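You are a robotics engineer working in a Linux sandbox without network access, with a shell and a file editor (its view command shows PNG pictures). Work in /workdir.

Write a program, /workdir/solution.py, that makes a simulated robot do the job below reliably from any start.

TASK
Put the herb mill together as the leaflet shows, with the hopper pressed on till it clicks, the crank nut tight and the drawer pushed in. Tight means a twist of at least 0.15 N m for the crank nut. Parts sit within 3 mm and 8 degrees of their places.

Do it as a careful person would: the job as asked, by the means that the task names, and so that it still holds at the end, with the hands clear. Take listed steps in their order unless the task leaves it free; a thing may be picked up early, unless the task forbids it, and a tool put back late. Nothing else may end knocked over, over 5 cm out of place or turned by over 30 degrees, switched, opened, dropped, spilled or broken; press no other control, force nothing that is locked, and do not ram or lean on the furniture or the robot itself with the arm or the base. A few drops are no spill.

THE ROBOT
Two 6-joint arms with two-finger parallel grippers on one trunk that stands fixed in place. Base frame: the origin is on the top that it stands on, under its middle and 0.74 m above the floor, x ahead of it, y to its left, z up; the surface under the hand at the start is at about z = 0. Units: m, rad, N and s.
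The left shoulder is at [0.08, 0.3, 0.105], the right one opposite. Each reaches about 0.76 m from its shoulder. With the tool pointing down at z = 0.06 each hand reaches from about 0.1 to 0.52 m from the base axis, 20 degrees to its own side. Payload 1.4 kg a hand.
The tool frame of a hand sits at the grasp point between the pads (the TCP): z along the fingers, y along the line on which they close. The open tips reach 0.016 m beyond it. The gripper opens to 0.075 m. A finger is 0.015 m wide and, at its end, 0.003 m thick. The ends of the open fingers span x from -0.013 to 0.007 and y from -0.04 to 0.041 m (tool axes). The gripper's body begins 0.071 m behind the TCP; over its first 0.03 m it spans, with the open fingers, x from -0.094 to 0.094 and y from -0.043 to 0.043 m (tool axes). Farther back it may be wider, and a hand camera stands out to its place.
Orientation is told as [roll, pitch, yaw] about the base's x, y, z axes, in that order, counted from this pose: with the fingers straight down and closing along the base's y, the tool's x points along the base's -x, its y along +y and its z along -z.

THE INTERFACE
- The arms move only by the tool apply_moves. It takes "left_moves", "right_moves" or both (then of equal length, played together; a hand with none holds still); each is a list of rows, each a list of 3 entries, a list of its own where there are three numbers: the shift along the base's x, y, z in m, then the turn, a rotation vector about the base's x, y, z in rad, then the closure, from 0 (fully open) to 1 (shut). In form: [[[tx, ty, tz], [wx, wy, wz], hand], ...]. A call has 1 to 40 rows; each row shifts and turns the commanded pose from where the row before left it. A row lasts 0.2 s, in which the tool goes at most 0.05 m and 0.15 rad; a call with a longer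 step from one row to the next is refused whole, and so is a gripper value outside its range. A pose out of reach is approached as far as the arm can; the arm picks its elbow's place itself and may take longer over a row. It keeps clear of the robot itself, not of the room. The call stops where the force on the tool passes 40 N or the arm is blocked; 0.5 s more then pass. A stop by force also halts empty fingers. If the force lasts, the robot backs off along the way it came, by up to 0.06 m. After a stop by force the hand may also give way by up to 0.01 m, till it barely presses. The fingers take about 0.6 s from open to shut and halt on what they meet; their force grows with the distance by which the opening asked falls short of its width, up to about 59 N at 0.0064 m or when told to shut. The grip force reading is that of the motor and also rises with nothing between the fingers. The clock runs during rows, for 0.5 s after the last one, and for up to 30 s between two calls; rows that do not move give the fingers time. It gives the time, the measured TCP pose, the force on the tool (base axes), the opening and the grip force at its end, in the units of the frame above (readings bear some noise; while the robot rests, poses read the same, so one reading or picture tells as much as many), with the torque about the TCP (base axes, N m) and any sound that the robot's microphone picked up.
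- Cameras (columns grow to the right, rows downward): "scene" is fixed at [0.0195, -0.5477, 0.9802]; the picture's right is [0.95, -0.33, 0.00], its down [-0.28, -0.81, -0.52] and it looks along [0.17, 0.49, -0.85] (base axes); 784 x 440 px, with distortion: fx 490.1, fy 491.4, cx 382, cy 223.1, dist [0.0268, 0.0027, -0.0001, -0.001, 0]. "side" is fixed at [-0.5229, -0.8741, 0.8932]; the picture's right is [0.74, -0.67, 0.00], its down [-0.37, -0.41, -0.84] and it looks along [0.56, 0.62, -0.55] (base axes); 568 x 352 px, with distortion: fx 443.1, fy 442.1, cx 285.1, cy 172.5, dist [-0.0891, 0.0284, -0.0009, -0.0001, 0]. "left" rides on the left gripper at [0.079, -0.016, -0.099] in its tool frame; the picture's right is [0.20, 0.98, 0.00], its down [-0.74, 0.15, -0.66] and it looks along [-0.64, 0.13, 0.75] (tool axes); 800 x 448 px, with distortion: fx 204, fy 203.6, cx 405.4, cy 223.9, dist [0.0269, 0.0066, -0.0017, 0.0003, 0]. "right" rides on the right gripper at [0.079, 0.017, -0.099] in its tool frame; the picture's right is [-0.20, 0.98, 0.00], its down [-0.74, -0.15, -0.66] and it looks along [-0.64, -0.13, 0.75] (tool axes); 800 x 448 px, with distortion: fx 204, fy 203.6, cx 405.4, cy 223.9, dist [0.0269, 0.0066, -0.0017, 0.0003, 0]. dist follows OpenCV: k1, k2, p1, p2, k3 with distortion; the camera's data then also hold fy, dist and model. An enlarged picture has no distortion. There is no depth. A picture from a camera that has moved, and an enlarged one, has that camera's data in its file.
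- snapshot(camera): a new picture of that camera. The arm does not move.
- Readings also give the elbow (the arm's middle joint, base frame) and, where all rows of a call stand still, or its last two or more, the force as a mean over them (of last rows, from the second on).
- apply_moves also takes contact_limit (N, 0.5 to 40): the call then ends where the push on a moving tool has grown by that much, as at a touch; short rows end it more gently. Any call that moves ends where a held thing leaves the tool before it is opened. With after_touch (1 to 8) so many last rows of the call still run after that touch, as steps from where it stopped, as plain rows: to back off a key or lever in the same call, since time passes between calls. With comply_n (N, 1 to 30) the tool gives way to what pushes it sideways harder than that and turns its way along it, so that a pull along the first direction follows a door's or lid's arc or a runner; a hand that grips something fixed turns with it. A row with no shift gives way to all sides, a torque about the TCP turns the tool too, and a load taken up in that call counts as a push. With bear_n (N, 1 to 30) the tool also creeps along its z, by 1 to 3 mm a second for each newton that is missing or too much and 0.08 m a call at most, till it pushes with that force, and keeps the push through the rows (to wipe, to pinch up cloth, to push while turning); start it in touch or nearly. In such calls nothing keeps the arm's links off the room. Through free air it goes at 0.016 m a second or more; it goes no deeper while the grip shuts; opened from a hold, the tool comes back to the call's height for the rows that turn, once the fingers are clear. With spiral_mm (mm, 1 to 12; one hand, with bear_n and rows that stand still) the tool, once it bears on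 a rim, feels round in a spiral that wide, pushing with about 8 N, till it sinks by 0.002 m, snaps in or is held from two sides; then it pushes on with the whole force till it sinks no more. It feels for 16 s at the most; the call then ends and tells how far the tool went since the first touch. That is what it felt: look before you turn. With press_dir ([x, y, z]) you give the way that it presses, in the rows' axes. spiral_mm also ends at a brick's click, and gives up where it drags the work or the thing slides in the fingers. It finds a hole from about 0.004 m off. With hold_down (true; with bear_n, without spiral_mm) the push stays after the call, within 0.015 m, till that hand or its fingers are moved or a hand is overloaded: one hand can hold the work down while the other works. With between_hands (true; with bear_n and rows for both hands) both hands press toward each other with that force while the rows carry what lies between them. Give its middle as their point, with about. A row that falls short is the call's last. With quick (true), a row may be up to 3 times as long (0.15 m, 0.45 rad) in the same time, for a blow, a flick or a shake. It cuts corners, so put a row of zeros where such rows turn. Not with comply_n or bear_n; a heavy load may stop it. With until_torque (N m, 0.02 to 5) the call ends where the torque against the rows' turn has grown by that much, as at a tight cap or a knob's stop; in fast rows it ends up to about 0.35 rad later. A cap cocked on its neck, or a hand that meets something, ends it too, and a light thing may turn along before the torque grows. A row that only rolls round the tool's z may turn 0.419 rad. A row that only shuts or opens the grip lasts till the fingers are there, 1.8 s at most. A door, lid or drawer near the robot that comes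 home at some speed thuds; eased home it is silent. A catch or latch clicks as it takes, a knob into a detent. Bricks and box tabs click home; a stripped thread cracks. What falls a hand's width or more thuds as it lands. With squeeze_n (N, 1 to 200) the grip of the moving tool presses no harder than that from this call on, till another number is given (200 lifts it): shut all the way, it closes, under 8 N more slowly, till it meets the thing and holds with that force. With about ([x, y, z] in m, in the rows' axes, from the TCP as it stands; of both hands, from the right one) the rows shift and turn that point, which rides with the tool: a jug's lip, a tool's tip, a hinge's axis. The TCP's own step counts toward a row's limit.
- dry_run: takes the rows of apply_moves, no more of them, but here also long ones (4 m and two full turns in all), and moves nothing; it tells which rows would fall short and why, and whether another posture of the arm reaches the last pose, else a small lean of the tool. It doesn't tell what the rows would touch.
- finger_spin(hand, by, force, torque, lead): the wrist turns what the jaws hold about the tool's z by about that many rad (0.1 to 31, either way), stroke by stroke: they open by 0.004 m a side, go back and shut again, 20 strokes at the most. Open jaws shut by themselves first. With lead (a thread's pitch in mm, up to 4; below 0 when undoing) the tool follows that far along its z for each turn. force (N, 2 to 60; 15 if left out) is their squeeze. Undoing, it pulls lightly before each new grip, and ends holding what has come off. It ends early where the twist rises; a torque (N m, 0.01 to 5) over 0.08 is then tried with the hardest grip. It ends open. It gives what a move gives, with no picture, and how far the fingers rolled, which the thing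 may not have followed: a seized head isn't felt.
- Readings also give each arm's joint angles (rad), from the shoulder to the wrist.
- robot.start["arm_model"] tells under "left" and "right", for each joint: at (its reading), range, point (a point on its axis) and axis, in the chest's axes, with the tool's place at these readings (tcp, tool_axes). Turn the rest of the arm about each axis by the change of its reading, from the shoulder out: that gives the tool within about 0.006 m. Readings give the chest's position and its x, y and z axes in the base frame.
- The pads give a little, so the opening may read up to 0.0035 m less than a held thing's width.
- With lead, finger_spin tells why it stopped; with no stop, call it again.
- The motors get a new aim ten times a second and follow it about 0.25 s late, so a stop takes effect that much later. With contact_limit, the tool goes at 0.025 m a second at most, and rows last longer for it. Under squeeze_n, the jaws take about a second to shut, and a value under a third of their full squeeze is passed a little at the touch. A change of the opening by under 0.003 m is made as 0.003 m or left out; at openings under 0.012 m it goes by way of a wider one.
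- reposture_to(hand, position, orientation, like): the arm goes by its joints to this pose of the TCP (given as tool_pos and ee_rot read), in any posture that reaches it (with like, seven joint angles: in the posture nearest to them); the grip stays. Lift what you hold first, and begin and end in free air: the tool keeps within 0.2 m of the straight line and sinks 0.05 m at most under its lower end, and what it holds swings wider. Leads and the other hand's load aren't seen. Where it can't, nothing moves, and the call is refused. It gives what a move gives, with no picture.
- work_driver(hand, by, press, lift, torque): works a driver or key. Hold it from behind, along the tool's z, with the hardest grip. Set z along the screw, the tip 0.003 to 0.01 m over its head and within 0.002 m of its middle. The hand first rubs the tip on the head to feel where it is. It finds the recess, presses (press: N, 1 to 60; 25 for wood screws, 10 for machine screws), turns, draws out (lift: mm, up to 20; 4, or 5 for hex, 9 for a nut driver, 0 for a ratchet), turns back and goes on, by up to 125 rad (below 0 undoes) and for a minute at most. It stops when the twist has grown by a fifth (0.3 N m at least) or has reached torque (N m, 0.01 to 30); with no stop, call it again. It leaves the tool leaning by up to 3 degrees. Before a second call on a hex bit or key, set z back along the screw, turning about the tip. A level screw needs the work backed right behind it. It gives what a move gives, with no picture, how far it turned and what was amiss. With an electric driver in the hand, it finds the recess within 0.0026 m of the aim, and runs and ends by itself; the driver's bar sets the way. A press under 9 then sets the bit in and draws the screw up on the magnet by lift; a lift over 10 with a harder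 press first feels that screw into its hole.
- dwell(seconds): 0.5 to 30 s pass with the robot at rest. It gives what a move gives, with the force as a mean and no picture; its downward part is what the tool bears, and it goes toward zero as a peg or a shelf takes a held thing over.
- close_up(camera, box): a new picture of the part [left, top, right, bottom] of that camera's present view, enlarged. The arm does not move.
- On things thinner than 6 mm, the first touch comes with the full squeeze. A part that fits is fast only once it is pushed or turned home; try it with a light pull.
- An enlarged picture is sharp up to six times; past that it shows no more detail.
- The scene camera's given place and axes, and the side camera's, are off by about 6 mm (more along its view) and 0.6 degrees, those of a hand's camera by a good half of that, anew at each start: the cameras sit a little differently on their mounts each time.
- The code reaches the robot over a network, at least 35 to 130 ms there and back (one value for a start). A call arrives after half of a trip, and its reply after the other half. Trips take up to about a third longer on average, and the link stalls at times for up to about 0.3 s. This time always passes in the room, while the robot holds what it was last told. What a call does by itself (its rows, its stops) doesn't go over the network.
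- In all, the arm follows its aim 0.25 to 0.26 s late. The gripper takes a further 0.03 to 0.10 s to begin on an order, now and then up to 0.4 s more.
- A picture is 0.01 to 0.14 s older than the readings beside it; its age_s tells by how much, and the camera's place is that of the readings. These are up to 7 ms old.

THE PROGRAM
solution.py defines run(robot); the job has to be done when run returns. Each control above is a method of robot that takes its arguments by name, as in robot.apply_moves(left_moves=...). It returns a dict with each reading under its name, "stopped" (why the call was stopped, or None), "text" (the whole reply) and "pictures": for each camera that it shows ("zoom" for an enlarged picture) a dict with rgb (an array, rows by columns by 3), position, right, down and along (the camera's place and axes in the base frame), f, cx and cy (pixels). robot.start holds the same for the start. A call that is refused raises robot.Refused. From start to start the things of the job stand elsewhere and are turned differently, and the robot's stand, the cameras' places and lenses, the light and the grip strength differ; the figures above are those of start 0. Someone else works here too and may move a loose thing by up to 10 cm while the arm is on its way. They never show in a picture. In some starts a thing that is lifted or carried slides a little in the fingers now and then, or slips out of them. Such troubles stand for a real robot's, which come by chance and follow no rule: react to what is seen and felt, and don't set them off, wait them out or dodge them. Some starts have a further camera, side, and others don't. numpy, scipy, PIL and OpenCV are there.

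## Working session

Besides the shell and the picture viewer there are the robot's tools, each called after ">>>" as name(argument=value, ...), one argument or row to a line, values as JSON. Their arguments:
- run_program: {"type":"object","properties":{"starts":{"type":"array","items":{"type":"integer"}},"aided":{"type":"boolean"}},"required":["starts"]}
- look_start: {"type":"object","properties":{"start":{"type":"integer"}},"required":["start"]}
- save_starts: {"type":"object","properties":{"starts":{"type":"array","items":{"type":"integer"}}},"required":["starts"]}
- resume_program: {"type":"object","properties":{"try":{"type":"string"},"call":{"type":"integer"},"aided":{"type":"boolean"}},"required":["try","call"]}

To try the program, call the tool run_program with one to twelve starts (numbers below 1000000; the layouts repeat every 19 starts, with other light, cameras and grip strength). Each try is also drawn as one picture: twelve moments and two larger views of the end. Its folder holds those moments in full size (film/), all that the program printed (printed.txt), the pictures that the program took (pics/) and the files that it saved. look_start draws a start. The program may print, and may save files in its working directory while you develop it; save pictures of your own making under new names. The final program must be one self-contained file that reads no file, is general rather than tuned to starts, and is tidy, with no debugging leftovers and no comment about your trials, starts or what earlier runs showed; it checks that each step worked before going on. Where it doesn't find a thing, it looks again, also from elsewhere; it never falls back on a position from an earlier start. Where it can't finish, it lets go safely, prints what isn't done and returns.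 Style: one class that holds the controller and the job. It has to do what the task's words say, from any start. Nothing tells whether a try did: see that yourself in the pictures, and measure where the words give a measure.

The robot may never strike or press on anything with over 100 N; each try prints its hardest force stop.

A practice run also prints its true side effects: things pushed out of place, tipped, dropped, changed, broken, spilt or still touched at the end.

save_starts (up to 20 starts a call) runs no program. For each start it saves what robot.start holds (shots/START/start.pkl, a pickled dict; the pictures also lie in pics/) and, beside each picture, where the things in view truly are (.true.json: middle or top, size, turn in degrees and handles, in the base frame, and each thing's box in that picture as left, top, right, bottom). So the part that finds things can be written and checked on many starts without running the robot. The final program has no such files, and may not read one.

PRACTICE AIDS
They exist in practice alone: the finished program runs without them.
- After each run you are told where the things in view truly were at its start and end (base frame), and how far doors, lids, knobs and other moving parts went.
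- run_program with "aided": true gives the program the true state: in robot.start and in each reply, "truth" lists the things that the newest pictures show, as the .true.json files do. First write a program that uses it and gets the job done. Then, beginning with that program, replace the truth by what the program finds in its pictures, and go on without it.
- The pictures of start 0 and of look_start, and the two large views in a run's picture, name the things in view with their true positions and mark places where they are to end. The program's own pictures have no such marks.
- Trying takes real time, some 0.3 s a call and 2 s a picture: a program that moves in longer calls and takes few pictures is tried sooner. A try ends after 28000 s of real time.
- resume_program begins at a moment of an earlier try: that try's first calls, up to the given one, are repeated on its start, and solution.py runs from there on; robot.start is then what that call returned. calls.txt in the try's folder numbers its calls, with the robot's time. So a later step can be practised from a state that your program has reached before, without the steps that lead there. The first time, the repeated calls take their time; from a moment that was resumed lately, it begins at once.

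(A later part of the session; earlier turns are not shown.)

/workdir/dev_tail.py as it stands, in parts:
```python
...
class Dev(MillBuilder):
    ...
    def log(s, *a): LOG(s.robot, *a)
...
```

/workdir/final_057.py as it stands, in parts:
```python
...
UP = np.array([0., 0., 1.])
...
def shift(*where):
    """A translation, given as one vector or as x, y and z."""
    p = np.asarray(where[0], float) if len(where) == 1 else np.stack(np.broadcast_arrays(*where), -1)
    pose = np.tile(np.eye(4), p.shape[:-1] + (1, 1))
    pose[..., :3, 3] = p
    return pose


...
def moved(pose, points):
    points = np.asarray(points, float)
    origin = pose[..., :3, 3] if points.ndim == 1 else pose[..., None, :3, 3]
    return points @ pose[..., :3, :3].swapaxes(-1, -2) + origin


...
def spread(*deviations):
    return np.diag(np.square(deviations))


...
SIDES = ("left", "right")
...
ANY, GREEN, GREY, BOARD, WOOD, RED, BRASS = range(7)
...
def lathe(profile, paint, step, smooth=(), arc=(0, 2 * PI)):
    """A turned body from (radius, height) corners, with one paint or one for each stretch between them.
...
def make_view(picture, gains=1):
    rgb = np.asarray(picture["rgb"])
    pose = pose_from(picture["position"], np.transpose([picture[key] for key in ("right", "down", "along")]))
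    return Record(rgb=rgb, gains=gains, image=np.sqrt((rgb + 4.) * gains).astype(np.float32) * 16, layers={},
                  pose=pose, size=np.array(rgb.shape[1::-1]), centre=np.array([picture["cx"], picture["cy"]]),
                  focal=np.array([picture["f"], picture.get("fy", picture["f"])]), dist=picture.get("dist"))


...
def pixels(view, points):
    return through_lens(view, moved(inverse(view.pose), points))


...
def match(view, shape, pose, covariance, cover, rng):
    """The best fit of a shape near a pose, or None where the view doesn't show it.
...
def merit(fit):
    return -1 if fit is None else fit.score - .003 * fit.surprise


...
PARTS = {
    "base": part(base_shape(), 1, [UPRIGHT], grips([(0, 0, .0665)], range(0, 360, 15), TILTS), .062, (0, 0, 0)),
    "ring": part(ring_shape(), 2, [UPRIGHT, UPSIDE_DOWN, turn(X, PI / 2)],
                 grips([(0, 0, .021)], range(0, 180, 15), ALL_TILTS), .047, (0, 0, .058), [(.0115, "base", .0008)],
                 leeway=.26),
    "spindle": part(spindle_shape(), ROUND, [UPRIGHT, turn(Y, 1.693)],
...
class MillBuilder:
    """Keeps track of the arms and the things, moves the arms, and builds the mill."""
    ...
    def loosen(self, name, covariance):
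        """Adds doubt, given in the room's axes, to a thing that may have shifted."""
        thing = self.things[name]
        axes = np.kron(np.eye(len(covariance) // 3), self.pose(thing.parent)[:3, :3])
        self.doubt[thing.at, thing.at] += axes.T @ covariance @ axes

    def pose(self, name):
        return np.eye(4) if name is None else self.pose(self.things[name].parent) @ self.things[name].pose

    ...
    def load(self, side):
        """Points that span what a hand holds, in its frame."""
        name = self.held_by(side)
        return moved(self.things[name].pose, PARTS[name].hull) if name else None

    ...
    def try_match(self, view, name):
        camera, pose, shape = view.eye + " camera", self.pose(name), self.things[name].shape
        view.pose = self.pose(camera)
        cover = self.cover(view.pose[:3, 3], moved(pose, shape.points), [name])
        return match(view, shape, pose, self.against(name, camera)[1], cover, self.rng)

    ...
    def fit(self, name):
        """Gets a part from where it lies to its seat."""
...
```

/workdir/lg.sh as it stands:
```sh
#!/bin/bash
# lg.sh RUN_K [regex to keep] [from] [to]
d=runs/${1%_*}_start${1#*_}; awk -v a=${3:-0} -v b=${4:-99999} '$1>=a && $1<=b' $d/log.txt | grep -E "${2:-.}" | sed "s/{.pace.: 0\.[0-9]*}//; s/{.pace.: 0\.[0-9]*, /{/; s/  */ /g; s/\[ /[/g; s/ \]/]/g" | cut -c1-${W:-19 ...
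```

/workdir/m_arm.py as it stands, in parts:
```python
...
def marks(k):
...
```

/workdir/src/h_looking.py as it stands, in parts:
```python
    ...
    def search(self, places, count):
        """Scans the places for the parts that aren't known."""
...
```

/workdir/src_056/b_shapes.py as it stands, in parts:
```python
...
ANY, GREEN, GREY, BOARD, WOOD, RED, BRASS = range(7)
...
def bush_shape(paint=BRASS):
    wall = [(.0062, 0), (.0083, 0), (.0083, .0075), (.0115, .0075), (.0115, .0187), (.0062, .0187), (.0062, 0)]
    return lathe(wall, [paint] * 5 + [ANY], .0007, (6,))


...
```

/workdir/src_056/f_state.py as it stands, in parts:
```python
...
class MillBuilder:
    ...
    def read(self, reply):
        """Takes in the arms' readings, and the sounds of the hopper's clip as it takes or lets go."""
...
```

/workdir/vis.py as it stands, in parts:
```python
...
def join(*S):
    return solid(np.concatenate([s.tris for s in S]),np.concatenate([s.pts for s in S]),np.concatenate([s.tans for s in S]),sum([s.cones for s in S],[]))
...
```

```bash
cd /workdir; grep -n "DRIFT\b" src/*.py | head -3; cat > t_cross2.py <<'E'
import glob,re,collections,sys
import numpy as np
R=collections.defaultdict(list)
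for f in sorted(glob.glob('runs/04[789]*/log.txt')+glob.glob('runs/05*/log.txt')):
    L=open(f).read().split('\n'); side=None; cur=[]; first=False; tag=f[5:17].replace('start','')
    for i,l in enumerate(L):
        m=re.search(r"PLAN.*\('(left|right)'",l)
        if m: side=m[1]; first=True
        if ' match ' in l: cur.append(l)
        elif ' WATCH ' in l and first:
            n=l.split()[3]; first=False; o='left' if side=='right' else 'right'
            c=[x for x in cur if f'match {o} {n} score' in x]
            if c:
                best=None
                for x in c:
                    m=re.search(r'score ([\d.]+) sur (\d+) n (\d+) d \[(.*?)\] sd \[(.*?)\]',x)
                    d=np.array(m[4].split(),float)[:3]; sd=np.array(m[5].split(),float)[:3]
                    e=(round(float(m[1])-.003*int(m[2]),2),round(np.linalg.norm(d),1),round(np.linalg.norm(sd),1),int(m[2]),int(m[3]),len(c),tag,int(l.split()[0]))
                    best=max(best,e) if best else e
                R[n].append(best)
            else: R[n].append((-1,0,0,0,0,0,tag,int(l.split()[0])))
        elif ' drive ' in l or ' fingers ' in l: cur=[]
for n,v in R.items():
    print('==',n,len(v),'merit q',np.quantile([a[0] for a in v],[.05,.25,.5]),'d q',np.quantile([a[1] for a in v],[.5,.9,1]),'sd',np.median([a[2] for a in v]))
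    print('  low',[tuple(map(lambda x:x.item() if hasattr(x,'item') else x,a)) for a in sorted(v)[:4]])
    print('  far',[tuple(map(lambda x:x.item() if hasattr(x,'item') else x,a)) for a in sorted(v,key=lambda a:-a[1])[:3]])
E
python3 t_cross2.py; W=220 ./lg.sh 058_189 . 275 300 | grep -v "drive\|fingers" | head -40
```

```text
src/a_geometry.py:138:DRIFT = .004
src/f_state.py:19:            hand = self.put(side, np.eye(4), spread(*np.repeat([.03, DRIFT, .02, .0015], 6)))
src/f_state.py:112:        self.doubt[drift, drift] += (1 - kept ** 2) * DRIFT ** 2 * np.eye(6)
== ring 78 merit q [0.5385 0.59   0.62  ] d q [0.7 1.7 4.2] sd 1.2
  low [(0.45, 3.2, 5.0, 2, 182, 1, '047_92/', 276), (0.49, 1.2, 1.2, 3, 213, 1, '056_177', 90), (0.5, 3.0, 1.1, 6, 176, 1, '056_179', 89), (0.53, 1.9, 1.3, 5, 226, 1, '047_90/', 90)]
  far [(0.66, 4.2, 1.7, 5, 153, 1, '056_170', 102), (0.66, 3.5, 1.3, 3, 201, 1, '047_91/', 85), (0.45, 3.2, 5.0, 2, 182, 1, '047_92/', 276)]
== spindle 79 merit q [0.38 0.42 0.45] d q [3.4  4.96 6.3 ] sd 1.3
  low [(0.36, 1.8, 1.1, 6, 217, 1, '054_156', 132), (0.37, 1.0, 1.2, 4, 215, 1, '054_146', 127), (0.37, 3.4, 1.2, 19, 212, 1, '047_78/', 127), (0.38, 1.5, 1.4, 9, 332, 1, '048_107', 171)]
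  far [(0.42, 6.3, 5.4, 5, 221, 2, '049_119', 129), (0.46, 6.1, 5.4, 5, 241, 2, '048_92/', 142), (0.48, 5.9, 5.3, 4, 347, 2, '049_109', 186)]
== hopper 77 merit q [0.434 0.54  0.58 ] d q [2.3 3.3 4. ] sd 1.6
  low [(0.37, 1.6, 2.1, 4, 231, 1, '049_114', 235), (0.39, 1.0, 1.5, 2, 229, 1, '052_133', 185), (0.41, 2.5, 1.4, 7, 248, 1, '054_148', 213), (0.41, 2.7, 1.8, 6, 302, 1, '047_91/', 170)]
  far [(0.54, 4.0, 1.5, 13, 135, 1, '056_175', 179), (0.59, 3.9, 1.9, 15, 256, 1, '047_90/', 232), (0.53, 3.9, 2.1, 12, 270, 1, '049_120', 175)]
== bush 81 merit q [0.38 0.4  0.44] d q [3.4 6.7 9.8] sd 1.9
  low [(0.34, 9.5, 5.7, 22, 127, 2, '047_92/', 521), (0.36, 2.4, 1.8, 10, 182, 1, '056_173', 273), (0.36, 4.5, 1.7, 19, 142, 1, '050_123', 240), (0.37, 3.3, 1.8, 21, 152, 1, '050_124', 310)]
  far [(0.38, 9.8, 5.6, 20, 136, 2, '054_145', 255), (0.34, 9.5, 5.7, 22, 127, 2, '047_92/', 521), (0.43, 8.8, 5.5, 20, 154, 2, '050_126', 274)]
== lid 77 merit q [0.32 0.36 0.39] d q [3.3  5.74 7.6 ] sd 5.3
  low [(0.3, 3.3, 5.4, 1, 280, 2, '056_176', 451), (0.3, 5.7, 5.4, 3, 281, 2, '056_177', 332), (0.31, 3.2, 5.4, 2, 289, 2, '056_172', 358), (0.32, 5.1, 5.4, 3, 285, 2, '050_121', 344)]
  far [(0.39, 7.6, 5.4, 6, 285, 2, '054_145', 390), (0.41, 7.1, 5.4, 5, 290, 2, '056_173', 359), (0.45, 6.8, 5.4, 4, 282, 2, '054_149', 341)]
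== crank 75 merit q [0.52  0.575 0.65 ] d q [ 1.5   3.68 11.2 ] sd 1.6
  low [(0.29, 11.2, 6.0, 10, 220, 2, '049_115', 374), (0.43, 3.8, 2.1, 9, 259, 1, '047_77/', 445), (0.51, 1.2, 1.6, 2, 300, 1, '048_102', 452), (0.52, 0.6, 1.6, 6, 134, 1, '056_176', 647)]
  far [(0.29, 11.2, 6.0, 10, 220, 2, '049_115', 374), (0.55, 6.3, 6.1, 7, 184, 2, '048_100', 552), (0.53, 6.2, 1.9, 28, 297, 1, '052_144', 408)]
== nut 71 merit q [0.395 0.46  0.51 ] d q [2.7 4.4 6.1] sd 1.8
  low [(0.36, 1.8, 1.5, 2, 145, 1, '056_172', 469), (0.37, 3.2, 1.6, 11, 145, 1, '052_139', 451), (0.38, 4.6, 2.1, 11, 143, 1, '052_135', 439), (0.39, 1.5, 1.6, 4, 136, 1, '054_147', 511)]
  far [(0.56, 6.1, 1.9, 8, 149, 1, '047_77/', 496), (0.48, 5.7, 1.8, 4, 168, 1, '050_132', 472), (0.51, 5.6, 1.6, 10, 132, 1, '050_129', 613)]
== drawer 72 merit q [-1.    0.36  0.49] d q [1.15 2.7  5.3 ] sd 1.0
  low [(-1, 0, 0, 0, 0, 0, '047_78/', 699), (-1, 0, 0, 0, 0, 0, '047_86/', 651), (-1, 0, 0, 0, 0, 0, '049_109', 775), (-1, 0, 0, 0, 0, 0, '049_113', 916)]
  far [(0.36, 5.3, 6.4, 24, 297, 2, '048_102', 745), (0.4, 5.1, 1.3, 28, 231, 1, '050_130', 757), (0.69, 3.7, 1.0, 11, 215, 1, '050_127', 802)]
 275 382.6 match left spindle score 0.73 sur 2 n 88 d [-1.4 2.7 0.5 29.2 20.1 1.2] sd [0.8 1.4 0.8 23. 22.9 31.9] px/mm 6.2
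 275 382.6 match left bush score 0.47 sur 0 n 248 d [0.1 -0.4 -0.2 -1.4 -3.7 -0.7] sd [0.5 1.3 0.4 13. 12.2 50.] px/mm 6.5
 276 382.6 match right spindle score 0.74 sur 1 n 104 d [0.2 -0.6 -0.3 -13.5 -6.2 2.3] sd [0.8 0.8 0.8 12.1 8.2 31.6] px/mm 7.5
 276 382.6 match right bush score 0.48 sur 8 n 174 d [0.9 3.4 0. -36.2 0.2 3.8] sd [0.8 1.4 0.8 10.1 9.9 50.2] px/mm 8.0
 276 382.6 WATCH bush h 77.0 -> 86.9 aside 4.3 off [-1.1 3.7 9.9 -23.5 5.1 6.3] sd [0.3 0.4 0.2 10.6 9.7 58.7] gap 22.0 tip [-1.5 0.1 163.5] yaw 28
 278 384.4 match left spindle score 0.77 sur 0 n 67 d [-0.6 0.3 -0.6 3.3 4.5 0.] sd [1.3 1.3 1. 8.3 7.1 31.4] px/mm 8.0
 278 384.4 match left bush score 0.47 sur 0 n 249 d [0.3 -0.6 -0.2 7.4 1.7 0.3] sd [0.3 0.7 0.4 9.6 8. 49.8] px/mm 8.3
 279 384.4 match right spindle score 0.77 sur 5 n 128 d [-0. -0.7 -1.3 -9. -2.2 2.2] sd [0.8 0.8 0.6 7.2 6. 31.1] px/mm 7.4
 279 384.4 match right bush score 0.46 sur 8 n 185 d [0.2 1.6 0.4 -20.8 18.6 2.9] sd [0.5 0.9 0.5 8.3 7.5 50.1] px/mm 7.9
 279 384.4 WATCH bush h 68.0 -> 70.8 aside 2.7 off [-2. 1.6 2.8 -6.3 1.6 0.9] sd [0.2 0.3 0.2 9.3 7.9 58.5] gap 22.0 tip [-1.4 0.1 163.5] yaw 28
 281 385.6 match left spindle score 0.74 sur 3 n 84 d [-1.4 2.2 1.2 14.2 7.3 -1.7] sd [0.9 1. 0.7 7.1 5.8 31.3] px/mm 7.2
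 281 385.6 match left bush score 0.46 sur 1 n 249 d [0.3 -0.8 -0.4 9.7 -1.3 -0.] sd [0.2 0.6 0.4 9. 6.7 49.7] px/mm 7.2
 282 385.6 match right spindle score 0.80 sur 1 n 110 d [0.6 -0.1 -0.5 -5.2 -4.7 0.3] sd [0.7 0.7 0.5 6.2 5. 30.9] px/mm 7.4
 282 385.6 match right bush score 0.47 sur 10 n 180 d [0.4 0.8 0.7 -18.7 14.9 -2.4] sd [0.4 0.7 0.4 7.9 6.6 49.9] px/mm 7.9
 282 385.6 WATCH bush h 72.8 -> 77.3 aside 1.9 off [1.6 -0.4 4.5 -10.5 -12.3 -0.8] sd [0.2 0.3 0.2 8.6 7.1 58.3] gap 22.0 tip [-1.7 0.1 163.5] yaw 28
 284 386.9 match left spindle score 0.75 sur 2 n 81 d [-1.4 2.4 0.9 11.2 10. 1.2] sd [1. 1. 0.8 6.4 5.5 31.1] px/mm 6.7
 284 386.9 match left bush score 0.46 sur 1 n 247 d [0.1 -0.4 -0.3 9.9 -2.4 -0.8] sd [0.2 0.6 0.4 8.8 6. 49.6] px/mm 6.8
 285 386.9 match right spindle score 0.81 sur 1 n 108 d [0.7 -0.1 -0.5 -6.3 -5. 0.3] sd [0.7 0.7 0.6 5.6 4.6 30.8] px/mm 7.4
 285 386.9 match right bush score 0.46 sur 6 n 182 d [0.3 0.7 0.5 -15.5 15.6 -0.7] sd [0.4 0.7 0.4 7.8 6.1 49.9] px/mm 8.0
 285 386.9 WATCH bush h 79.3 -> 81.8 aside 1.0 off [-0.2 -1. 2.5 -0.5 0.6 -0.6] sd [0.2 0.3 0.2 8.2 6.5 58.2] gap 22.0 tip [-1.8 0.1 163.5] yaw 29
 287 388.6 match left spindle score 0.83 sur 1 n 50 d [-0.5 -0.4 -0.1 -19.7 -0.8 0.2] sd [1.3 1.2 1.2 21. 20.9 31.1] px/mm 9.0
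 287 388.6 match left bush score 0.47 sur 0 n 248 d [0.1 -0.1 -0.2 12.6 -1.4 -0.2] sd [0.3 1. 0.8 17. 8.3 49.8] px/mm 9.0
 288 388.6 match right spindle score 0.80 sur 2 n 96 d [1.9 1.5 -1.2 7.5 -4.3 0.1] sd [0.7 0.7 0.5 13. 10.1 30.7] px/mm 7.2
 288 388.6 match right bush score 0.45 sur 4 n 216 d [0.2 0.3 0. -32.4 1.8 0.4] sd [0.5 1. 0.6 10.8 7.4 50.1] px/mm 7.6
 288 388.6 WATCH bush h 59.0 -> 58.9 aside 0.7 off [-0.5 -0.3 -0.1 -2.4 3.6 1.4] sd [0.2 0.3 0.2 11.1 9.1 58.4] gap 22.0 tip [-1.5 -0.1 163.5] yaw 29
 290 389.9 match left spindle score 0.89 sur 0 n 52 d [-0.2 -0.5 0.3 -17.2 -0.6 -0.1] sd [1. 1. 0.7 21.6 21.4 30.9] px/mm 8.9
 290 389.9 match left bush score 0.49 sur 1 n 247 d [0.2 -0.3 -0.3 21.1 -1.2 -0.3] sd [0.3 1. 0.8 17.7 8.8 50.] px/mm 8.9
 291 389.9 match right spindle score 0.81 sur 1 n 97 d [0.3 -0.1 -0.2 6.4 -3.2 -0.5] sd [0.7 0.7 0.6 12.4 9.6 30.5] px/mm 7.1
 291 389.9 match right bush score 0.51 sur 5 n 217 d [0.1 0.3 0.1 -35.1 -1.8 -0.2] sd [0.5 0.9 0.6 10.8 7.6 50.2] px/mm 7.5
 291 389.9 WATCH bush h 54.0 -> 52.2 aside 1.5 off [-0.8 1.2 -1.8 -0.7 1.3 -2.] sd [0.2 0.3 0.2 10.9 9.1 58.4] gap 22.0 tip [-1.4 -0.1 163.5] yaw 28
 293 391.4 match left spindle score 0.86 sur 1 n 50 d [-0.5 -0.4 0.6 -16.1 1.2 -0.3] sd [0.9 0.9 0.7 21.5 21.4 30.7] px/mm 9.1
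 293 391.4 match left bush score 0.48 sur 1 n 248 d [0.3 -0.3 -0.3 21.2 -2.1 -0.7] sd [0.3 1. 0.8 17.7 9. 50.1] px/mm 9.0
 294 391.4 match right spindle score 0.80 sur 0 n 90 d [0.1 -0.2 -0. 2.5 0.2 -0.2] sd [0.7 0.7 0.6 11.6 8.8 30.4] px/mm 7.3
 294 391.4 match right bush score 0.49 sur 5 n 213 d [-0.3 -0.1 -0.2 -32. 3.7 3.4] sd [0.5 0.9 0.6 10.8 7.7 50.3] px/mm 7.7
 294 391.4 WATCH bush h 56.0 -> 56.9 aside 1.0 off [0.6 -0.8 0.9 -0.1 -2.4 2.9] sd [0.2 0.3 0.2 10.8 9.3 58.6] gap 22.0 tip [-1.1 -0.1 163.6] yaw 29
 296 392.9 match left spindle score 0.90 sur 0 n 50 d [-0.2 -0.1 0.6 -13.7 -2.6 -0.2] sd [0.9 0.9 0.6 21.5 21.4 30.6] px/mm 9.0
 296 392.9 match left bush score 0.49 sur 1 n 247 d [0.4 -0.7 -0.4 20.1 -0.5 -0.8] sd [0.3 1. 0.8 17.7 9.1 50.3] px/mm 8.9
 297 392.9 match right spindle score 0.77 sur 0 n 97 d [0.1 0. -0. 4.5 1.4 -0.] sd [0.7 0.7 0.6 11.3 8.8 30.3] px/mm 7.1
 297 392.9 match right bush score 0.50 sur 3 n 216 d [0.2 0.4 -0.1 -27.7 1.4 1.] sd [0.5 0.9 0.6 10.8 7.7 50.4] px/mm 7.6
 297 392.9 WATCH bush h 56.0 -> 52.9 aside 2.4 off [-1.9 0.5 -3.1 12.5 12.5 3.4] sd [0.2 0.3 0.2 10.8 9.2 58.7] gap 22.0 tip [-1.1 -0.2 163.6] yaw 29
```

>>> save_starts(
  starts=[189],
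)

```text
shots/189: start.pkl, pics/000_scene.true.json, pics/000_right.true.json, pics/000_left.true.json, pics/000_side.true.json
```

```bash
cd /workdir; cat runs/057_start189/pics/347_zoom.json; echo; cat runs/057_start189/pics/346_zoom.json; echo; sed -n 1,75p src/g_motion.py; grep -n "def bush_shape" -A8 src/b_shapes.py; grep -n "def spindle_shape" -A14 src/b_shapes.py
```

```text
{"position": [0.2772, -0.1136, 0.2307], "right": [0.1013, 0.9023, 0.4191], "down": [0.4855, -0.4125, 0.7708], "along": [0.8683, 0.1255, -0.4798], "f": 1035.2, "cx": -772.2, "cy": 616.5, "age_s": 0.028}
{"position": [0.2455, 0.0993, 0.2098], "right": [0.4548, 0.8688, -0.1958], "down": [-0.0571, 0.2478, 0.9671], "along": [0.8887, -0.4287, 0.1623], "f": 797.1, "cx": 386.4, "cy": 482.2, "age_s": 0.031}

    # ------------------------------------------------------------ moving

    def joints_for(self, side, tools):
        return arm_joints(inverse(self.pose(side + " foot")) @ tools)

    def tools_at(self, side, joints):
        return self.pose(side + " foot") @ arm_frames(joints)[-1]

    def send(self, side, twists, **options):
        """Plays rows on one arm, up to a stop."""
        hand = self.things[side]
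        rows = [[twist[:3].tolist(), twist[3:].tolist(), float(hand.closure)] for twist in twists]
        for first in range(0, len(rows), 40):
            for twist in twists[first:first + 40]:
                hand.aim = arm_joints(nudged(arm_frames(hand.aim)[-1], twist))
            reply = self.robot.apply_moves(**{side + "_moves": rows[first:first + 40]}, **options)
            self.read(reply)
            hand.adrift |= "out of reach" in reply["text"]
            if reply["stopped"]:
                hand.adrift = self.things[OTHER[side]].adrift = True
                break
        return reply

    def reset_aim(self, side):
        """After a stop the motors' aim is unknown. An absolute order sets it to where the arm stands."""
        hand = self.things[side]
        hand.aim = np.clip(hand.reading + hand.droop, *JOINT_RANGE)
        pose = FEET[side] @ arm_frames(hand.aim)[-1] @ inverse(FINGERS_DOWN)
        with suppress(self.robot.Refused):
            angles = Rotation.from_matrix(pose[:3, :3]).as_euler("xyz")
            self.read(self.robot.reposture_to(hand=side, position=pose[:3, 3].tolist(), orientation=angles.tolist()))
            hand.adrift = False

    @staticmethod
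    def lead(hand, joints):
        """How far the motors' aim has to lie past the joints, against friction and weight."""
        return hand.droop + hand.sense * (hand.lag + LOAD_LAG * overhang(joints))

    def drive(self, side, path, pace=.75, free=True, **options):
        """Takes an arm along a path of true joint values. Where it moves freely, it learns its lead."""
        hand = self.things[side]
        if hand.adrift:
            self.reset_aim(side)
        aim, here, twists = hand.aim, hand.joints, []
        for joints in path:
            moving = np.abs(joints - here) > .0015
            hand.sense = np.where(moving, np.sign(joints - here), hand.sense)
            wanted = joints - (self.flaw_shares(joints, hand.sense) * hand.flaws).sum(0)
            following = np.where(moving, wanted + self.lead(hand, joints), aim)
            twists += list(rows_between(aim, following, pace))
            aim, here = following, np.where(moving, joints, here)
        driven = aim != hand.aim
        twists[-1:] = np.outer([.6, .3, .1, 0] if len(twists) > 3 else [1, 0], twists[-1])
        reply = self.send(side, twists, **options)
        if reply["stopped"] and free:
            raise Setback(f"the {side} arm was {reply['stopped']}")
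        short = (hand.aim - hand.reading - self.lead(hand, hand.reading)) * driven
        if free and np.abs(short).max() > (.25 if hand.adrift else .07):
            hand.adrift = True
            raise Setback(f"the {side} arm doesn't get there")
        if free and not hand.adrift:
            hand.droop, hand.lag = hand.droop + .4 * short, hand.lag + .15 * short * hand.sense
        elif not hand.adrift:
            hand.droop = hand.droop + .3 * np.clip(short, -.01, .01)
        return reply

    def aim_at(self, side, *aims):
        """Takes the motors' aim through the given joints."""
        aims = [self.things[side].aim, *aims]
        rows = [rows_between(a, b, .35) for a, b in zip(aims, aims[1:])]
        return self.send(side, np.vstack([*rows, np.zeros((2, 6))]))

    def line(self, side, goal, step=.01, **options):
        """Takes a hand straight to a pose."""
224:def bush_shape(paint=BRASS):
225-    wall = [(.0062, 0), (.0083, 0), (.0083, .0075), (.0115, .0075), (.0115, .0187), (.0062, .0187), (.0062, 0)]
226-    return lathe(wall, [paint] * 5 + [ANY], .0007, (6,))
227-
228-
229-def lid_shape():
230-    disc = [(.0065, 0), (.0405, 0), (.0405, .0055), (.045, .0055), (.045, .008), (.013, .011), (.013, .021),
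231-            (.0066, .021), (.0065, 0)]
232-    return lathe(disc, [RED] * 5 + [GREY, GREY, ANY], .0015, (2, 8))
207:def spindle_shape(shank_step=None):
208-    shaft = [(0, 0), (.004, 0), (.004, .012), (.015, .012), (.0077, .033), (.006, .033), (.006, .0875), (0, .0875)]
209-    thread = [(.003, .0987), (.003, .111), (.002, .113), (0, .113)]
210-    return joined(lathe(shaft, [ANY, ANY, ANY, ANY, GREY, ANY, GREY], .001), shank_shape(shank_step),
211-                  lathe(thread, GREY, .0007, (0, 1)))
212-
213-
214-HUB_HEIGHT = .038
215-
216-
217-def hopper_shape():
218-    wall = [(.0315, 0), (.0335, 0), (.0335, .026), (.045, .0512), (.045, .06), (.0416, .06), (.0416, .0512),
219-            (.0285, .022), (.0315, .015), (.0315, 0)]
220-    hub = [(.0132, HUB_HEIGHT), (.0132, .0467), (.009, .0467), (.009, HUB_HEIGHT)]
221-    return joined(lathe(wall, RED, .002, (2, 3, 6, 7, 8, 9)), lathe(hub, RED, .0012, (0, 3)))
```

```bash
cd /workdir; cat > t_189.py <<'E'
import pickle,json,cv2,numpy as np,types
exec(open('final_057.py').read())
np.set_printoptions(precision=1,suppress=True)
start=pickle.load(open('shots/189/start.pkl','rb'))
b=MillBuilder(types.SimpleNamespace(start=start))
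def view(n,eye):
    p=json.load(open(f'runs/057_start189/pics/{n}_zoom.json')); p['rgb']=cv2.imread(f'runs/057_start189/pics/{n}_zoom.png')[...,::-1]
    return make_view(p,b.lenses[eye].gains)
none=np.zeros((0,3,3))
hop=lambda P:moved(P@shift(0,0,.0088),PARTS['hopper'].shape.faces)
def best(v,name,P,sd,cover,rot=.03,n=4):
    return max((match(v,PARTS[name].shape,P,spread(*[sd]*3,rot,rot,.001),cover,b.rng) for _ in range(n)),key=merit)
for eye,ns in (('left',(347,350,354,360,372)),('right',(346,349,353,359))):
  for n in ns:
    v=view(n,eye); S=shift(.380,.040,.0492)
    s=best(v,'spindle',S,.01,hop(S),n=8)
    tip=moved(s.pose,.113*UP)
    f=max((best(v,'bush',shift(tip+[dx,0,dz]),.008,none,.06,2) for dx in(0,-.015) for dz in (-.01,.005,.02)),key=merit)
    print(eye,n,'spindle %.2f'%merit(s),tip*1000,'bush %.2f'%merit(f),(f.pose[:3,3]-tip)*1000,end=' | ')
    P=shift(tip[0],tip[1],f.pose[2,3])
    for sd in (.0012,.0032,.006,.008):
        g=best(v,'bush',P,sd,none,n=1); print('sd%.0f: %.2f'%(sd*1000,merit(g)),(g.pose[:3,3]-f.pose[:3,3])*1000 if g else '',end=' ')
    print()
E
python3 t_189.py
```

```text
left 347 spindle 0.58 [378.7  47.4 176.8] bush 0.32 [-6.1  9.9  4.9] | sd1: 0.10 [ 3.4 -9.1  1. ] sd3: 0.12 [ 0.6 -5.8  0.8] sd6: 0.15 [-1.6 -1.7  0.1] sd8: 0.15 [ 1.5  5.2 -1. ] 
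left 350 spindle 0.61 [378.8  47.5 176.8] bush 0.34 [-14.   -1.5 -11.1] | sd1: 0.09 [12.9  2.2 -2.5] sd3: 0.11 [ 7.2  6.2 -3.1] sd6: 0.12 [ 7.3 16.2  9.1] sd8: 0.15 [ 4.  12.1 -1.7] 
left 354 spindle 0.59 [378.6  47.2 176.9] bush 0.30 [-6.   6.9 11.6] | sd1: 0.10 [ 6.1 -6.6  1.5] sd3: 0.12 [-3.4 -1.2  0.6] sd6: 0.12 [ -2.4   0.1 -11.5] sd8: 0.13 [ -1.4   1.7 -11.8] 
left 360 spindle 0.65 [377.9  45.7 176.2] bush 0.33 [-15.4  -1.9 -18.9] | sd1: 0.10 [13.6  2.4 -2.7] sd3: 0.12 [ 7.9  4.3 -3.2] sd6: 0.14 [ 6.  10.7 11.6] sd8: 0.16 [ 4.7 10.4 -1. ] 
left 372 spindle 0.70 [381.7  43.3 176.8] bush 0.27 [-12.8   1.2  -6. ] | sd1: 0.08 [13.2 -1.7 -1.3] sd3: 0.11 [ 3.6  6.8 -2.2] sd6: 0.16 [ 4.1  8.2 -2.4] sd8: 0.15 [-0.1  0.8  0.7] 
right 346 spindle 0.62 [379.8  27.5 182.6] bush 0.58 [-3.3  2.5 16. ] | sd1: 0.47 [ 0.5 -0.4  0. ] sd3: 0.58 [ 0.2 -0.3 -0. ] sd6: 0.48 [-0.2  0.   0.1] sd8: 0.48 [-0.2  0.   0.1] 
right 349 spindle 0.48 [385.8  23.1 177.6] bush 0.59 [-11.2   5.3   4.1] | sd1: 0.37 [ 4.8 -2.5 -0.5] sd3: 0.44 [1.2 0.8 0.2] sd6: 0.47 [ 0.2  0.1 -0.3] sd8: 0.56 [ 1.1  1.  -0.1] 
right 353 spindle 0.65 [379.7  24.8 183. ] bush 0.59 [-3.5  0.7 11.2] | sd1: 0.46 [ 1.  -0.2 -0.3] sd3: 0.46 [ 0.8 -0.3 -0.3] sd6: 0.47 [ 0.6 -0.1 -0.3] sd8: 0.46 [ 0.6 -0.2 -0.3] 
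right 359 spindle 0.52 [396.6  20.2 166.6] bush 0.59 [-21.4   7.3   7.3] | sd1: 0.25 [18.1 -8.1 -1.7] sd3: 0.35 [ 5.3 -2.2 -0.4] sd6: 0.44 [ 0.5 -0.1  0.1] sd8: 0.45 [ 0.6 -0.   0. ] 
```

```bash
cd /workdir; nproc; cat > t_189b.py <<'E'
exec(open('t_189.py').read().split("for eye,ns in")[0])
for eye,n in (('left',407),('right',406),('left',403),('left',400)):
    v=view(n,eye); H=shift(.380,.040,.058)
    h=best(v,'hopper',H,.012,none,n=10)
    P=h.pose@shift(0,0,.097-.058)
    cover=np.concatenate([moved(h.pose,PARTS['hopper'].shape.faces),moved(h.pose@shift(0,0,.0492-.058),PARTS['spindle'].shape.faces)])
    print(eye,n,'hopper %.2f'%merit(h),[ '%.2f'%merit(match(v,sh,P,spread(sd,sd,2*sd,.04,.04,.02),cover,b.rng)) for sh in (bush_shape(ANY),bush_shape()) for sd in (.001,.001,.003,.003)])
E
python3 t_189b.py; cat > t_tmp.py <<'E'
import glob,re
for f in sorted(glob.glob('runs/04[5-9]*/log.txt')+glob.glob('runs/05*/log.txt')):
    L=open(f).read().split('\n')
    for i,l in enumerate(L):
        if ' END fit bush' in l:
            j=i-1;o=[]
            while 'WATCH' not in L[j]:
                m=re.search(r'match (\w+) bush (None|score ([\d.]+) sur (\d+) n (\d+))',L[j])
                if m: o.append(m[1][0]+(':%s/%s'%(m[3],m[5]) if m[3] else ':-'))
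                elif ' drive ' in L[j]: o.append('|')
                j-=1
            if o.count('|')>1: print(f[5:17],' '.join(o[::-1]))
E
python3 t_tmp.py
```

```text
2
left 407 hopper 0.46 ['0.21', '0.19', '0.54', '0.48', '0.08', '0.08', '0.17', '0.18']
right 406 hopper 0.66 ['0.86', '0.85', '0.86', '0.86', '0.26', '0.26', '0.28', '0.28']
left 403 hopper 0.37 ['0.31', '0.30', '0.44', '0.42', '0.11', '0.10', '0.13', '0.13']
left 400 hopper 0.37 ['0.30', '0.31', '0.42', '0.42', '0.10', '0.10', '0.13', '0.12']
```

```bash
cd /workdir; cat > t_seat.py <<'E'
import pickle,json,cv2,numpy as np,types,glob,os,re,sys
exec(open('final_057.py').read())
np.set_printoptions(precision=2,suppress=True)
wall = [(.0062, 0), (.0083, 0), (.0083, .0075), (.0115, .0075), (.0115, .0187), (.0062, .0187), (.0062, 0)]
SH={'any':bush_shape(ANY),'top':lathe(wall,[ANY]*4+[BRASS,ANY],.0007,(6,)),'brass':bush_shape()}
rows=[];ims=[]
for ck in sorted(glob.glob('runs/05[0246]*/ck_fitlid_*.pkl')):
    d=os.path.dirname(ck); n=int(ck.split('_')[-1][:-4])
    if n!=min(int(c.split('_')[-1][:-4]) for c in glob.glob(d+'/ck_fitlid_*.pkl')): continue
    b=MillBuilder.__new__(MillBuilder); b.__dict__.update(pickle.load(open(ck,'rb')))
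    calls=[l.split() for l in open(d+'/calls.txt')]
    k=sum(c[3] in('close_up','snapshot') for c in calls if int(c[0])<=n)
    pics=sorted([f for f in glob.glob(d+'/pics/*.png') if not os.path.basename(f).startswith('000')],key=lambda f:int(os.path.basename(f).split('_')[0]))
    res={s:[] for s in SH}
    for f in pics[k-2:k]:
        p=json.load(open(f[:-4]+'.json')); p['rgb']=cv2.imread(f)[...,::-1]
        eye=min(SIDES,key=lambda e:norm(b.pose(e+' camera')[:3,3]-p['position']))
        v=make_view(p,b.lenses[eye].gains); v.eye=eye
        for s in SH:
            b.things['bush'].shape=SH[s]; doubt=b.doubt.copy(); b.loosen('bush',spread(.001,.001,.002,.04,.04,.02)); fit=b.try_match(v,'bush'); b.doubt=doubt
            res[s].append((round(float(merit(fit)),2),int(fit.marks.count) if fit else 0))
        if len(ims)<24:
            uv=pixels(v,moved(b.pose('bush'),.012*UP)).astype(int); im=np.pad(p['rgb'],((150,150),(150,150),(0,0)))[uv[1]+50:uv[1]+250,uv[0]+50:uv[0]+250,::-1]
            ims.append(im if im.shape==(200,200,3) else np.zeros((200,200,3),np.uint8))
    print(d[5:],res,flush=True)
cv2.imwrite('v/a.png',np.vstack([np.hstack(ims[i:i+8]) for i in range(0,24,8)]))
E
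timeout 500 python3 t_seat.py
```

```text
050_start121 {'any': [(0.69, 189), (0.7, 222)], 'top': [(0.41, 177), (0.64, 214)], 'brass': [(0.25, 174), (0.42, 209)]}
050_start122 {'any': [(0.62, 240), (0.62, 240)], 'top': [(0.5, 240), (0.62, 234)], 'brass': [(0.26, 209), (0.42, 211)]}
050_start123 {'any': [(0.68, 218), (0.6, 252)], 'top': [(0.52, 207), (0.5, 231)], 'brass': [(0.29, 205), (0.38, 205)]}
050_start124 {'any': [(0.54, 244), (0.67, 210)], 'top': [(0.54, 242), (0.47, 205)], 'brass': [(0.36, 235), (0.27, 173)]}
050_start125 {'any': [(0.63, 220), (0.6, 252)], 'top': [(0.5, 209), (0.58, 246)], 'brass': [(0.29, 206), (0.37, 228)]}
050_start126 {'any': [(0.61, 270), (0.73, 166)], 'top': [(0.56, 267), (0.33, 163)], 'brass': [(0.34, 265), (0.2, 162)]}
050_start127 {'any': [(0.78, 213), (0.65, 234)], 'top': [(0.57, 207), (0.55, 222)], 'brass': [(0.31, 194), (0.34, 210)]}
050_start128 {'any': [(0.59, 245), (0.76, 212)], 'top': [(0.39, 226), (0.58, 210)], 'brass': [(0.22, 231), (0.32, 205)]}
050_start129 {'any': [(0.76, 216), (0.61, 222)], 'top': [(0.55, 207), (0.5, 212)], 'brass': [(0.29, 205), (0.29, 208)]}
050_start130 {'any': [(0.64, 247), (0.71, 219)], 'top': [(0.63, 243), (0.55, 206)], 'brass': [(0.41, 236), (0.34, 167)]}
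050_start131 {'any': [(0.63, 264), (0.72, 225)], 'top': [(0.46, 249), (0.51, 213)], 'brass': [(0.22, 236), (0.27, 209)]}
050_start132 {'any': [(0.71, 211), (0.62, 202)], 'top': [(0.6, 209), (0.44, 201)], 'brass': [(0.36, 206), (0.25, 203)]}
052_start133 {'any': [(0.54, 269), (0.69, 222)], 'top': [(0.49, 253), (0.54, 213)], 'brass': [(0.35, 233), (0.34, 197)]}
052_start134 {'any': [(0.67, 257), (0.69, 200)], 'top': [(0.58, 240), (0.46, 199)], 'brass': [(0.35, 218), (0.28, 199)]}
052_start135 {'any': [(0.6, 249), (-1.0, 0)], 'top': [(0.58, 249), (-1.0, 0)], 'brass': [(0.38, 248), (-1.0, 0)]}
052_start136 {'any': [(0.78, 212), (0.64, 270)], 'top': [(0.61, 205), (0.57, 273)], 'brass': [(0.36, 205), (0.39, 241)]}
052_start137 {'any': [(0.61, 249), (0.69, 210)], 'top': [(0.54, 221), (0.48, 206)], 'brass': [(0.33, 216), (0.28, 205)]}
052_start138 {'any': [(0.51, 268), (0.7, 95)], 'top': [(0.52, 256), (0.84, 92)], 'brass': [(0.3, 255), (0.41, 92)]}
052_start139 {'any': [(0.7, 242), (0.74, 216)], 'top': [(0.69, 242), (0.58, 206)], 'brass': [(0.45, 226), (0.34, 204)]}
052_start140 {'any': [(0.67, 214), (0.61, 235)], 'top': [(0.55, 206), (0.59, 232)], 'brass': [(0.28, 204), (0.39, 210)]}
052_start141 {'any': [(0.7, 215), (0.63, 220)], 'top': [(0.43, 210), (0.63, 219)], 'brass': [(0.21, 204), (0.39, 215)]}
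052_start142 {'any': [(0.64, 241), (0.66, 237)], 'top': [(0.62, 240), (0.5, 230)], 'brass': [(0.41, 222), (0.31, 214)]}
052_start143 {'any': [(0.56, 249), (0.74, 212)], 'top': [(0.56, 245), (0.53, 208)], 'brass': [(0.34, 236), (0.29, 204)]}
052_start144 {'any': [(0.7, 211), (0.68, 210)], 'top': [(0.44, 206), (0.59, 193)], 'brass': [(0.22, 186), (0.45, 186)]}
054_start145 {'any': [(0.65, 248), (-1.0, 0)], 'top': [(0.65, 245), (-1.0, 0)], 'brass': [(0.39, 253), (-1.0, 0)]}
054_start146 {'any': [(0.72, 217), (0.62, 240)], 'top': [(0.52, 210), (0.59, 216)], 'brass': [(0.28, 197), (0.34, 206)]}
054_start147 {'any': [(0.53, 270), (0.74, 210)], 'top': [(0.52, 263), (0.49, 208)], 'brass': [(0.33, 240), (0.22, 192)]}
054_start148 {'any': [(0.69, 213), (0.6, 235)], 'top': [(0.5, 208), (0.51, 228)], 'brass': [(0.26, 195), (0.42, 206)]}
054_start149 {'any': [(0.64, 262), (0.71, 210)], 'top': [(0.39, 231), (0.46, 206)], 'brass': [(0.23, 208), (0.22, 204)]}
054_start150 {'any': [(0.59, 260), (0.71, 232)], 'top': [(0.59, 260), (0.5, 225)], 'brass': [(0.34, 249), (0.25, 215)]}
054_start151 {'any': [(0.61, 208), (0.66, 241)], 'top': [(0.53, 204), (0.62, 234)], 'brass': [(0.31, 194), (0.41, 206)]}
054_start152 {'any': [(0.54, 234), (0.79, 210)], 'top': [(0.43, 225), (0.63, 202)], 'brass': [(0.27, 229), (0.33, 196)]}
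054_start153 {'any': [(0.65, 252), (0.71, 206)], 'top': [(0.44, 227), (0.46, 208)], 'brass': [(0.26, 213), (0.24, 195)]}
054_start154 {'any': [(0.71, 241), (-1.0, 0)], 'top': [(0.51, 240), (-1.0, 0)], 'brass': [(0.29, 239), (-1.0, 0)]}
054_start155 {'any': [(0.73, 199), (0.55, 270)], 'top': [(0.5, 189), (0.53, 246)], 'brass': [(0.26, 184), (0.37, 206)]}
054_start156 {'any': [(0.61, 252), (0.69, 219)], 'top': [(0.57, 243), (0.49, 210)], 'brass': [(0.32, 232), (0.28, 205)]}
056_start170 {'any': [(0.67, 218), (0.65, 211)], 'top': [(0.46, 211), (0.48, 207)], 'brass': [(0.26, 206), (0.23, 209)]}
056_start171 {'any': [(0.58, 253), (0.75, 212)], 'top': [(0.57, 253), (0.56, 205)], 'brass': [(0.36, 244), (0.31, 202)]}
056_start172 {'any': [(0.67, 258), (0.73, 210)], 'top': [(0.5, 244), (0.5, 205)], 'brass': [(0.29, 226), (0.26, 200)]}
056_start173 {'any': [(0.64, 241), (0.64, 91)], 'top': [(0.63, 241), (0.37, 90)], 'brass': [(0.39, 239), (0.27, 72)]}
056_start174 {'any': [(0.75, 189), (0.6, 255)], 'top': [(0.43, 188), (0.58, 245)], 'brass': [(0.24, 188), (0.36, 205)]}
056_start175 {'any': [(0.63, 230), (0.69, 222)], 'top': [(0.42, 211), (0.59, 207)], 'brass': [(0.27, 205), (0.34, 204)]}
056_start176 {'any': [(0.53, 232), (-1.0, 0)], 'top': [(0.53, 232), (-1.0, 0)], 'brass': [(0.36, 232), (-1.0, 0)]}
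056_start177 {'any': [(0.76, 241), (0.69, 208)], 'top': [(0.62, 212), (0.57, 204)], 'brass': [(0.32, 209), (0.38, 190)]}
056_start178 {'any': [(0.59, 248), (0.59, 231)], 'top': [(0.61, 244), (0.58, 209)], 'brass': [(0.4, 228), (0.39, 205)]}
056_start179 {'any': [(0.62, 209), (0.67, 216)], 'top': [(0.41, 207), (0.56, 209)], 'brass': [(0.22, 204), (0.34, 203)]}
056_start180 {'any': [(0.67, 237), (0.69, 247)], 'top': [(0.63, 236), (0.57, 228)], 'brass': [(0.4, 229), (0.34, 216)]}
```

View /workdir/v/a.png

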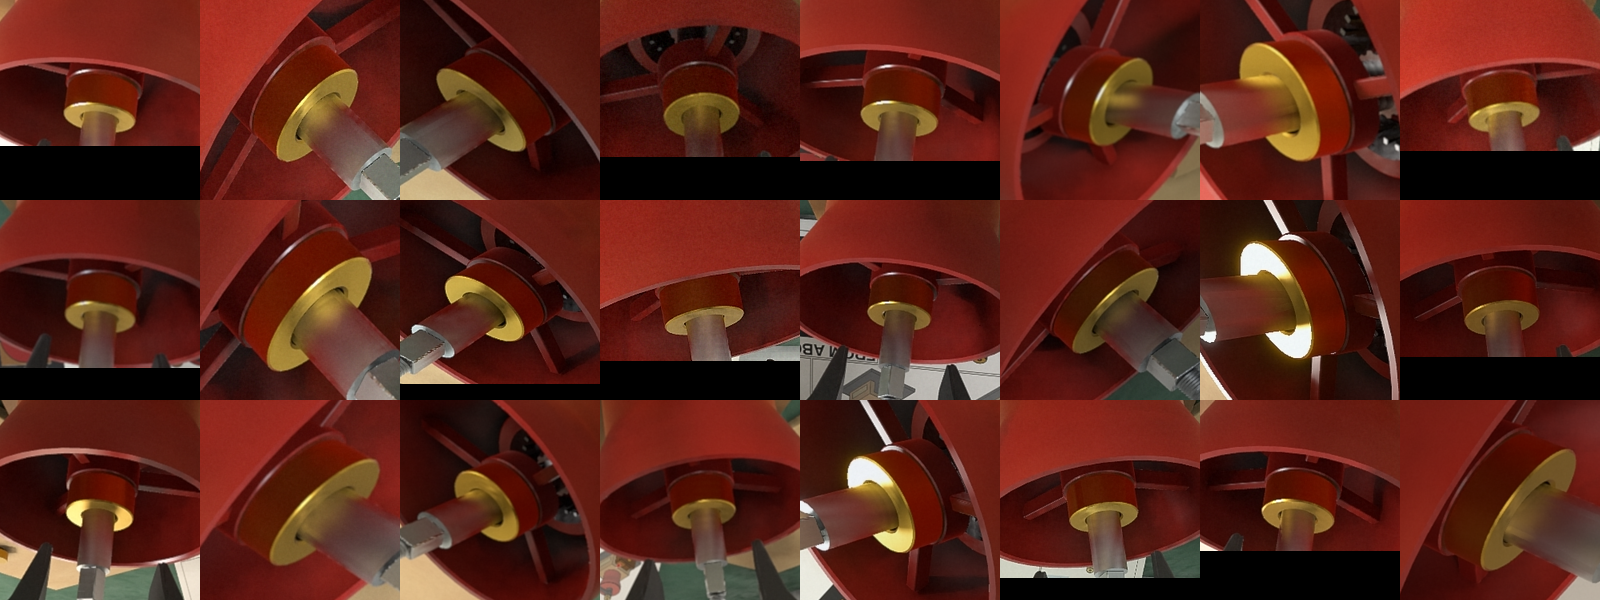

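```bash
cd /workdir; cat > t_189b.py <<'E'
exec(open('t_189.py').read().split("for eye,ns in")[0])
wall = [(.0062, 0), (.0083, 0), (.0083, .0075), (.0115, .0075), (.0115, .0187), (.0062, .0187), (.0062, 0)]
top=lathe(wall,[ANY]*4+[BRASS,ANY],.0007,(6,))
for eye,n in (('left',407),('right',406),('left',403),('left',400),('left',345)):
    v=view(n,eye); H=shift(.380,.040,.058)
    h=best(v,'hopper',H,.012,none,n=10)
    P=h.pose@shift(0,0,.097-.058)
    cover=np.concatenate([moved(h.pose,PARTS['hopper'].shape.faces),moved(h.pose@shift(0,0,.0492-.058),PARTS['spindle'].shape.faces)])
    for sh in (bush_shape(ANY),top):
        fs=[match(v,sh,P,spread(sd,sd,2*sd,.04,.04,.02),cover,b.rng) for sd in (.001,.001,.003,.003)]
        print(eye,n,'hopper %.2f'%merit(h),[ '%.2f/%d/dz%.0f'%(merit(f),f.marks.count,1000*(f.pose[2,3]-P[2,3])) if f else '-' for f in fs])
E
python3 t_189b.py; grep -n "bush_shape" src/*.py; grep -n "^def lathe" -A22 src/b_shapes.py
```

```text
left 407 hopper 0.46 ['0.21/153/dz-0', '0.19/130/dz-2', '0.54/42/dz-10', '0.48/46/dz-9']
left 407 hopper 0.46 ['0.09/132/dz-2', '0.10/135/dz-1', '0.12/142/dz-1', '0.26/158/dz-9']
right 406 hopper 0.65 ['0.85/24/dz-4', '0.85/24/dz-4', '0.85/22/dz-4', '0.86/21/dz-4']
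right 406 hopper 0.65 ['0.37/25/dz-4', '0.37/25/dz-4', '0.41/25/dz-4', '0.40/24/dz-4']
left 403 hopper 0.37 ['0.31/147/dz-9', '0.30/203/dz1', '0.44/144/dz-9', '0.42/35/dz-11']
left 403 hopper 0.37 ['0.26/203/dz1', '0.26/203/dz1', '0.26/192/dz-4', '0.26/217/dz1']
left 400 hopper 0.37 ['0.30/181/dz-5', '0.31/177/dz-5', '0.42/155/dz-8', '0.42/148/dz-9']
left 400 hopper 0.37 ['0.23/174/dz-1', '0.24/202/dz0', '0.26/184/dz-5', '0.28/183/dz-5']
left 345 hopper 0.47 ['0.15/131/dz-1', '0.15/135/dz-1', '0.46/85/dz-11', '0.63/55/dz-11']
left 345 hopper 0.47 ['0.20/171/dz-1', '0.06/127/dz-2', '0.24/156/dz-8', '0.22/159/dz-10']
src/b_shapes.py:224:def bush_shape(paint=BRASS):
src/e_parts.py:59:    "bush": part(bush_shape(), ROUND, [UPRIGHT, UPSIDE_DOWN, LYING],
src/i_handling.py:336:                self.things[name].shape = bush_shape(ANY)  # In there it mirrors the hopper's red.
57:def lathe(profile, paint, step, smooth=(), arc=(0, 2 * PI)):
58-    """A turned body from (radius, height) corners, with one paint or one for each stretch between them.
59-
60-    Every corner makes a visible circle, but for those listed as smooth.
61-    """
62-    profile = np.array(profile, float)
63-    span = arc[1] - arc[0]
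64-    around = np.linspace(*arc, int((14 + 450 * profile[:, 0].max()) * span / 2 / PI) + 2)
65-
66-    def circle(radius, height, angles):
67-        return np.c_[radius * np.cos(angles), radius * np.sin(angles), np.full(len(angles), height)]
68-
69-    pieces = [solid(lathes=[(np.eye(4), profile)])]
70-    for i, (radius, height) in enumerate(profile):
71-        if radius > 0 and i not in smooth:
72-            n = max(12, int(radius * span / step))
73-            angles = arc[0] + (np.arange(n) + .5) / n * span
74-            pieces.append(solid(points=circle(radius, height, angles), tangents=circle(1, 0, angles + PI / 2)))
75-    for low, high, colour in zip(profile, profile[1:], np.broadcast_to(paint, len(profile) - 1)):
76-        p, q = circle(*low, around), circle(*high, around)
77-        faces = [np.stack(corners, 1) for corners, radius in (((p[:-1], p[1:], q[1:]), low[0]),
78-                                                              ((p[:-1], q[:-1], q[1:]), high[0])) if radius > 0]
79-        count = round((high[1] - low[1]) / step)
```

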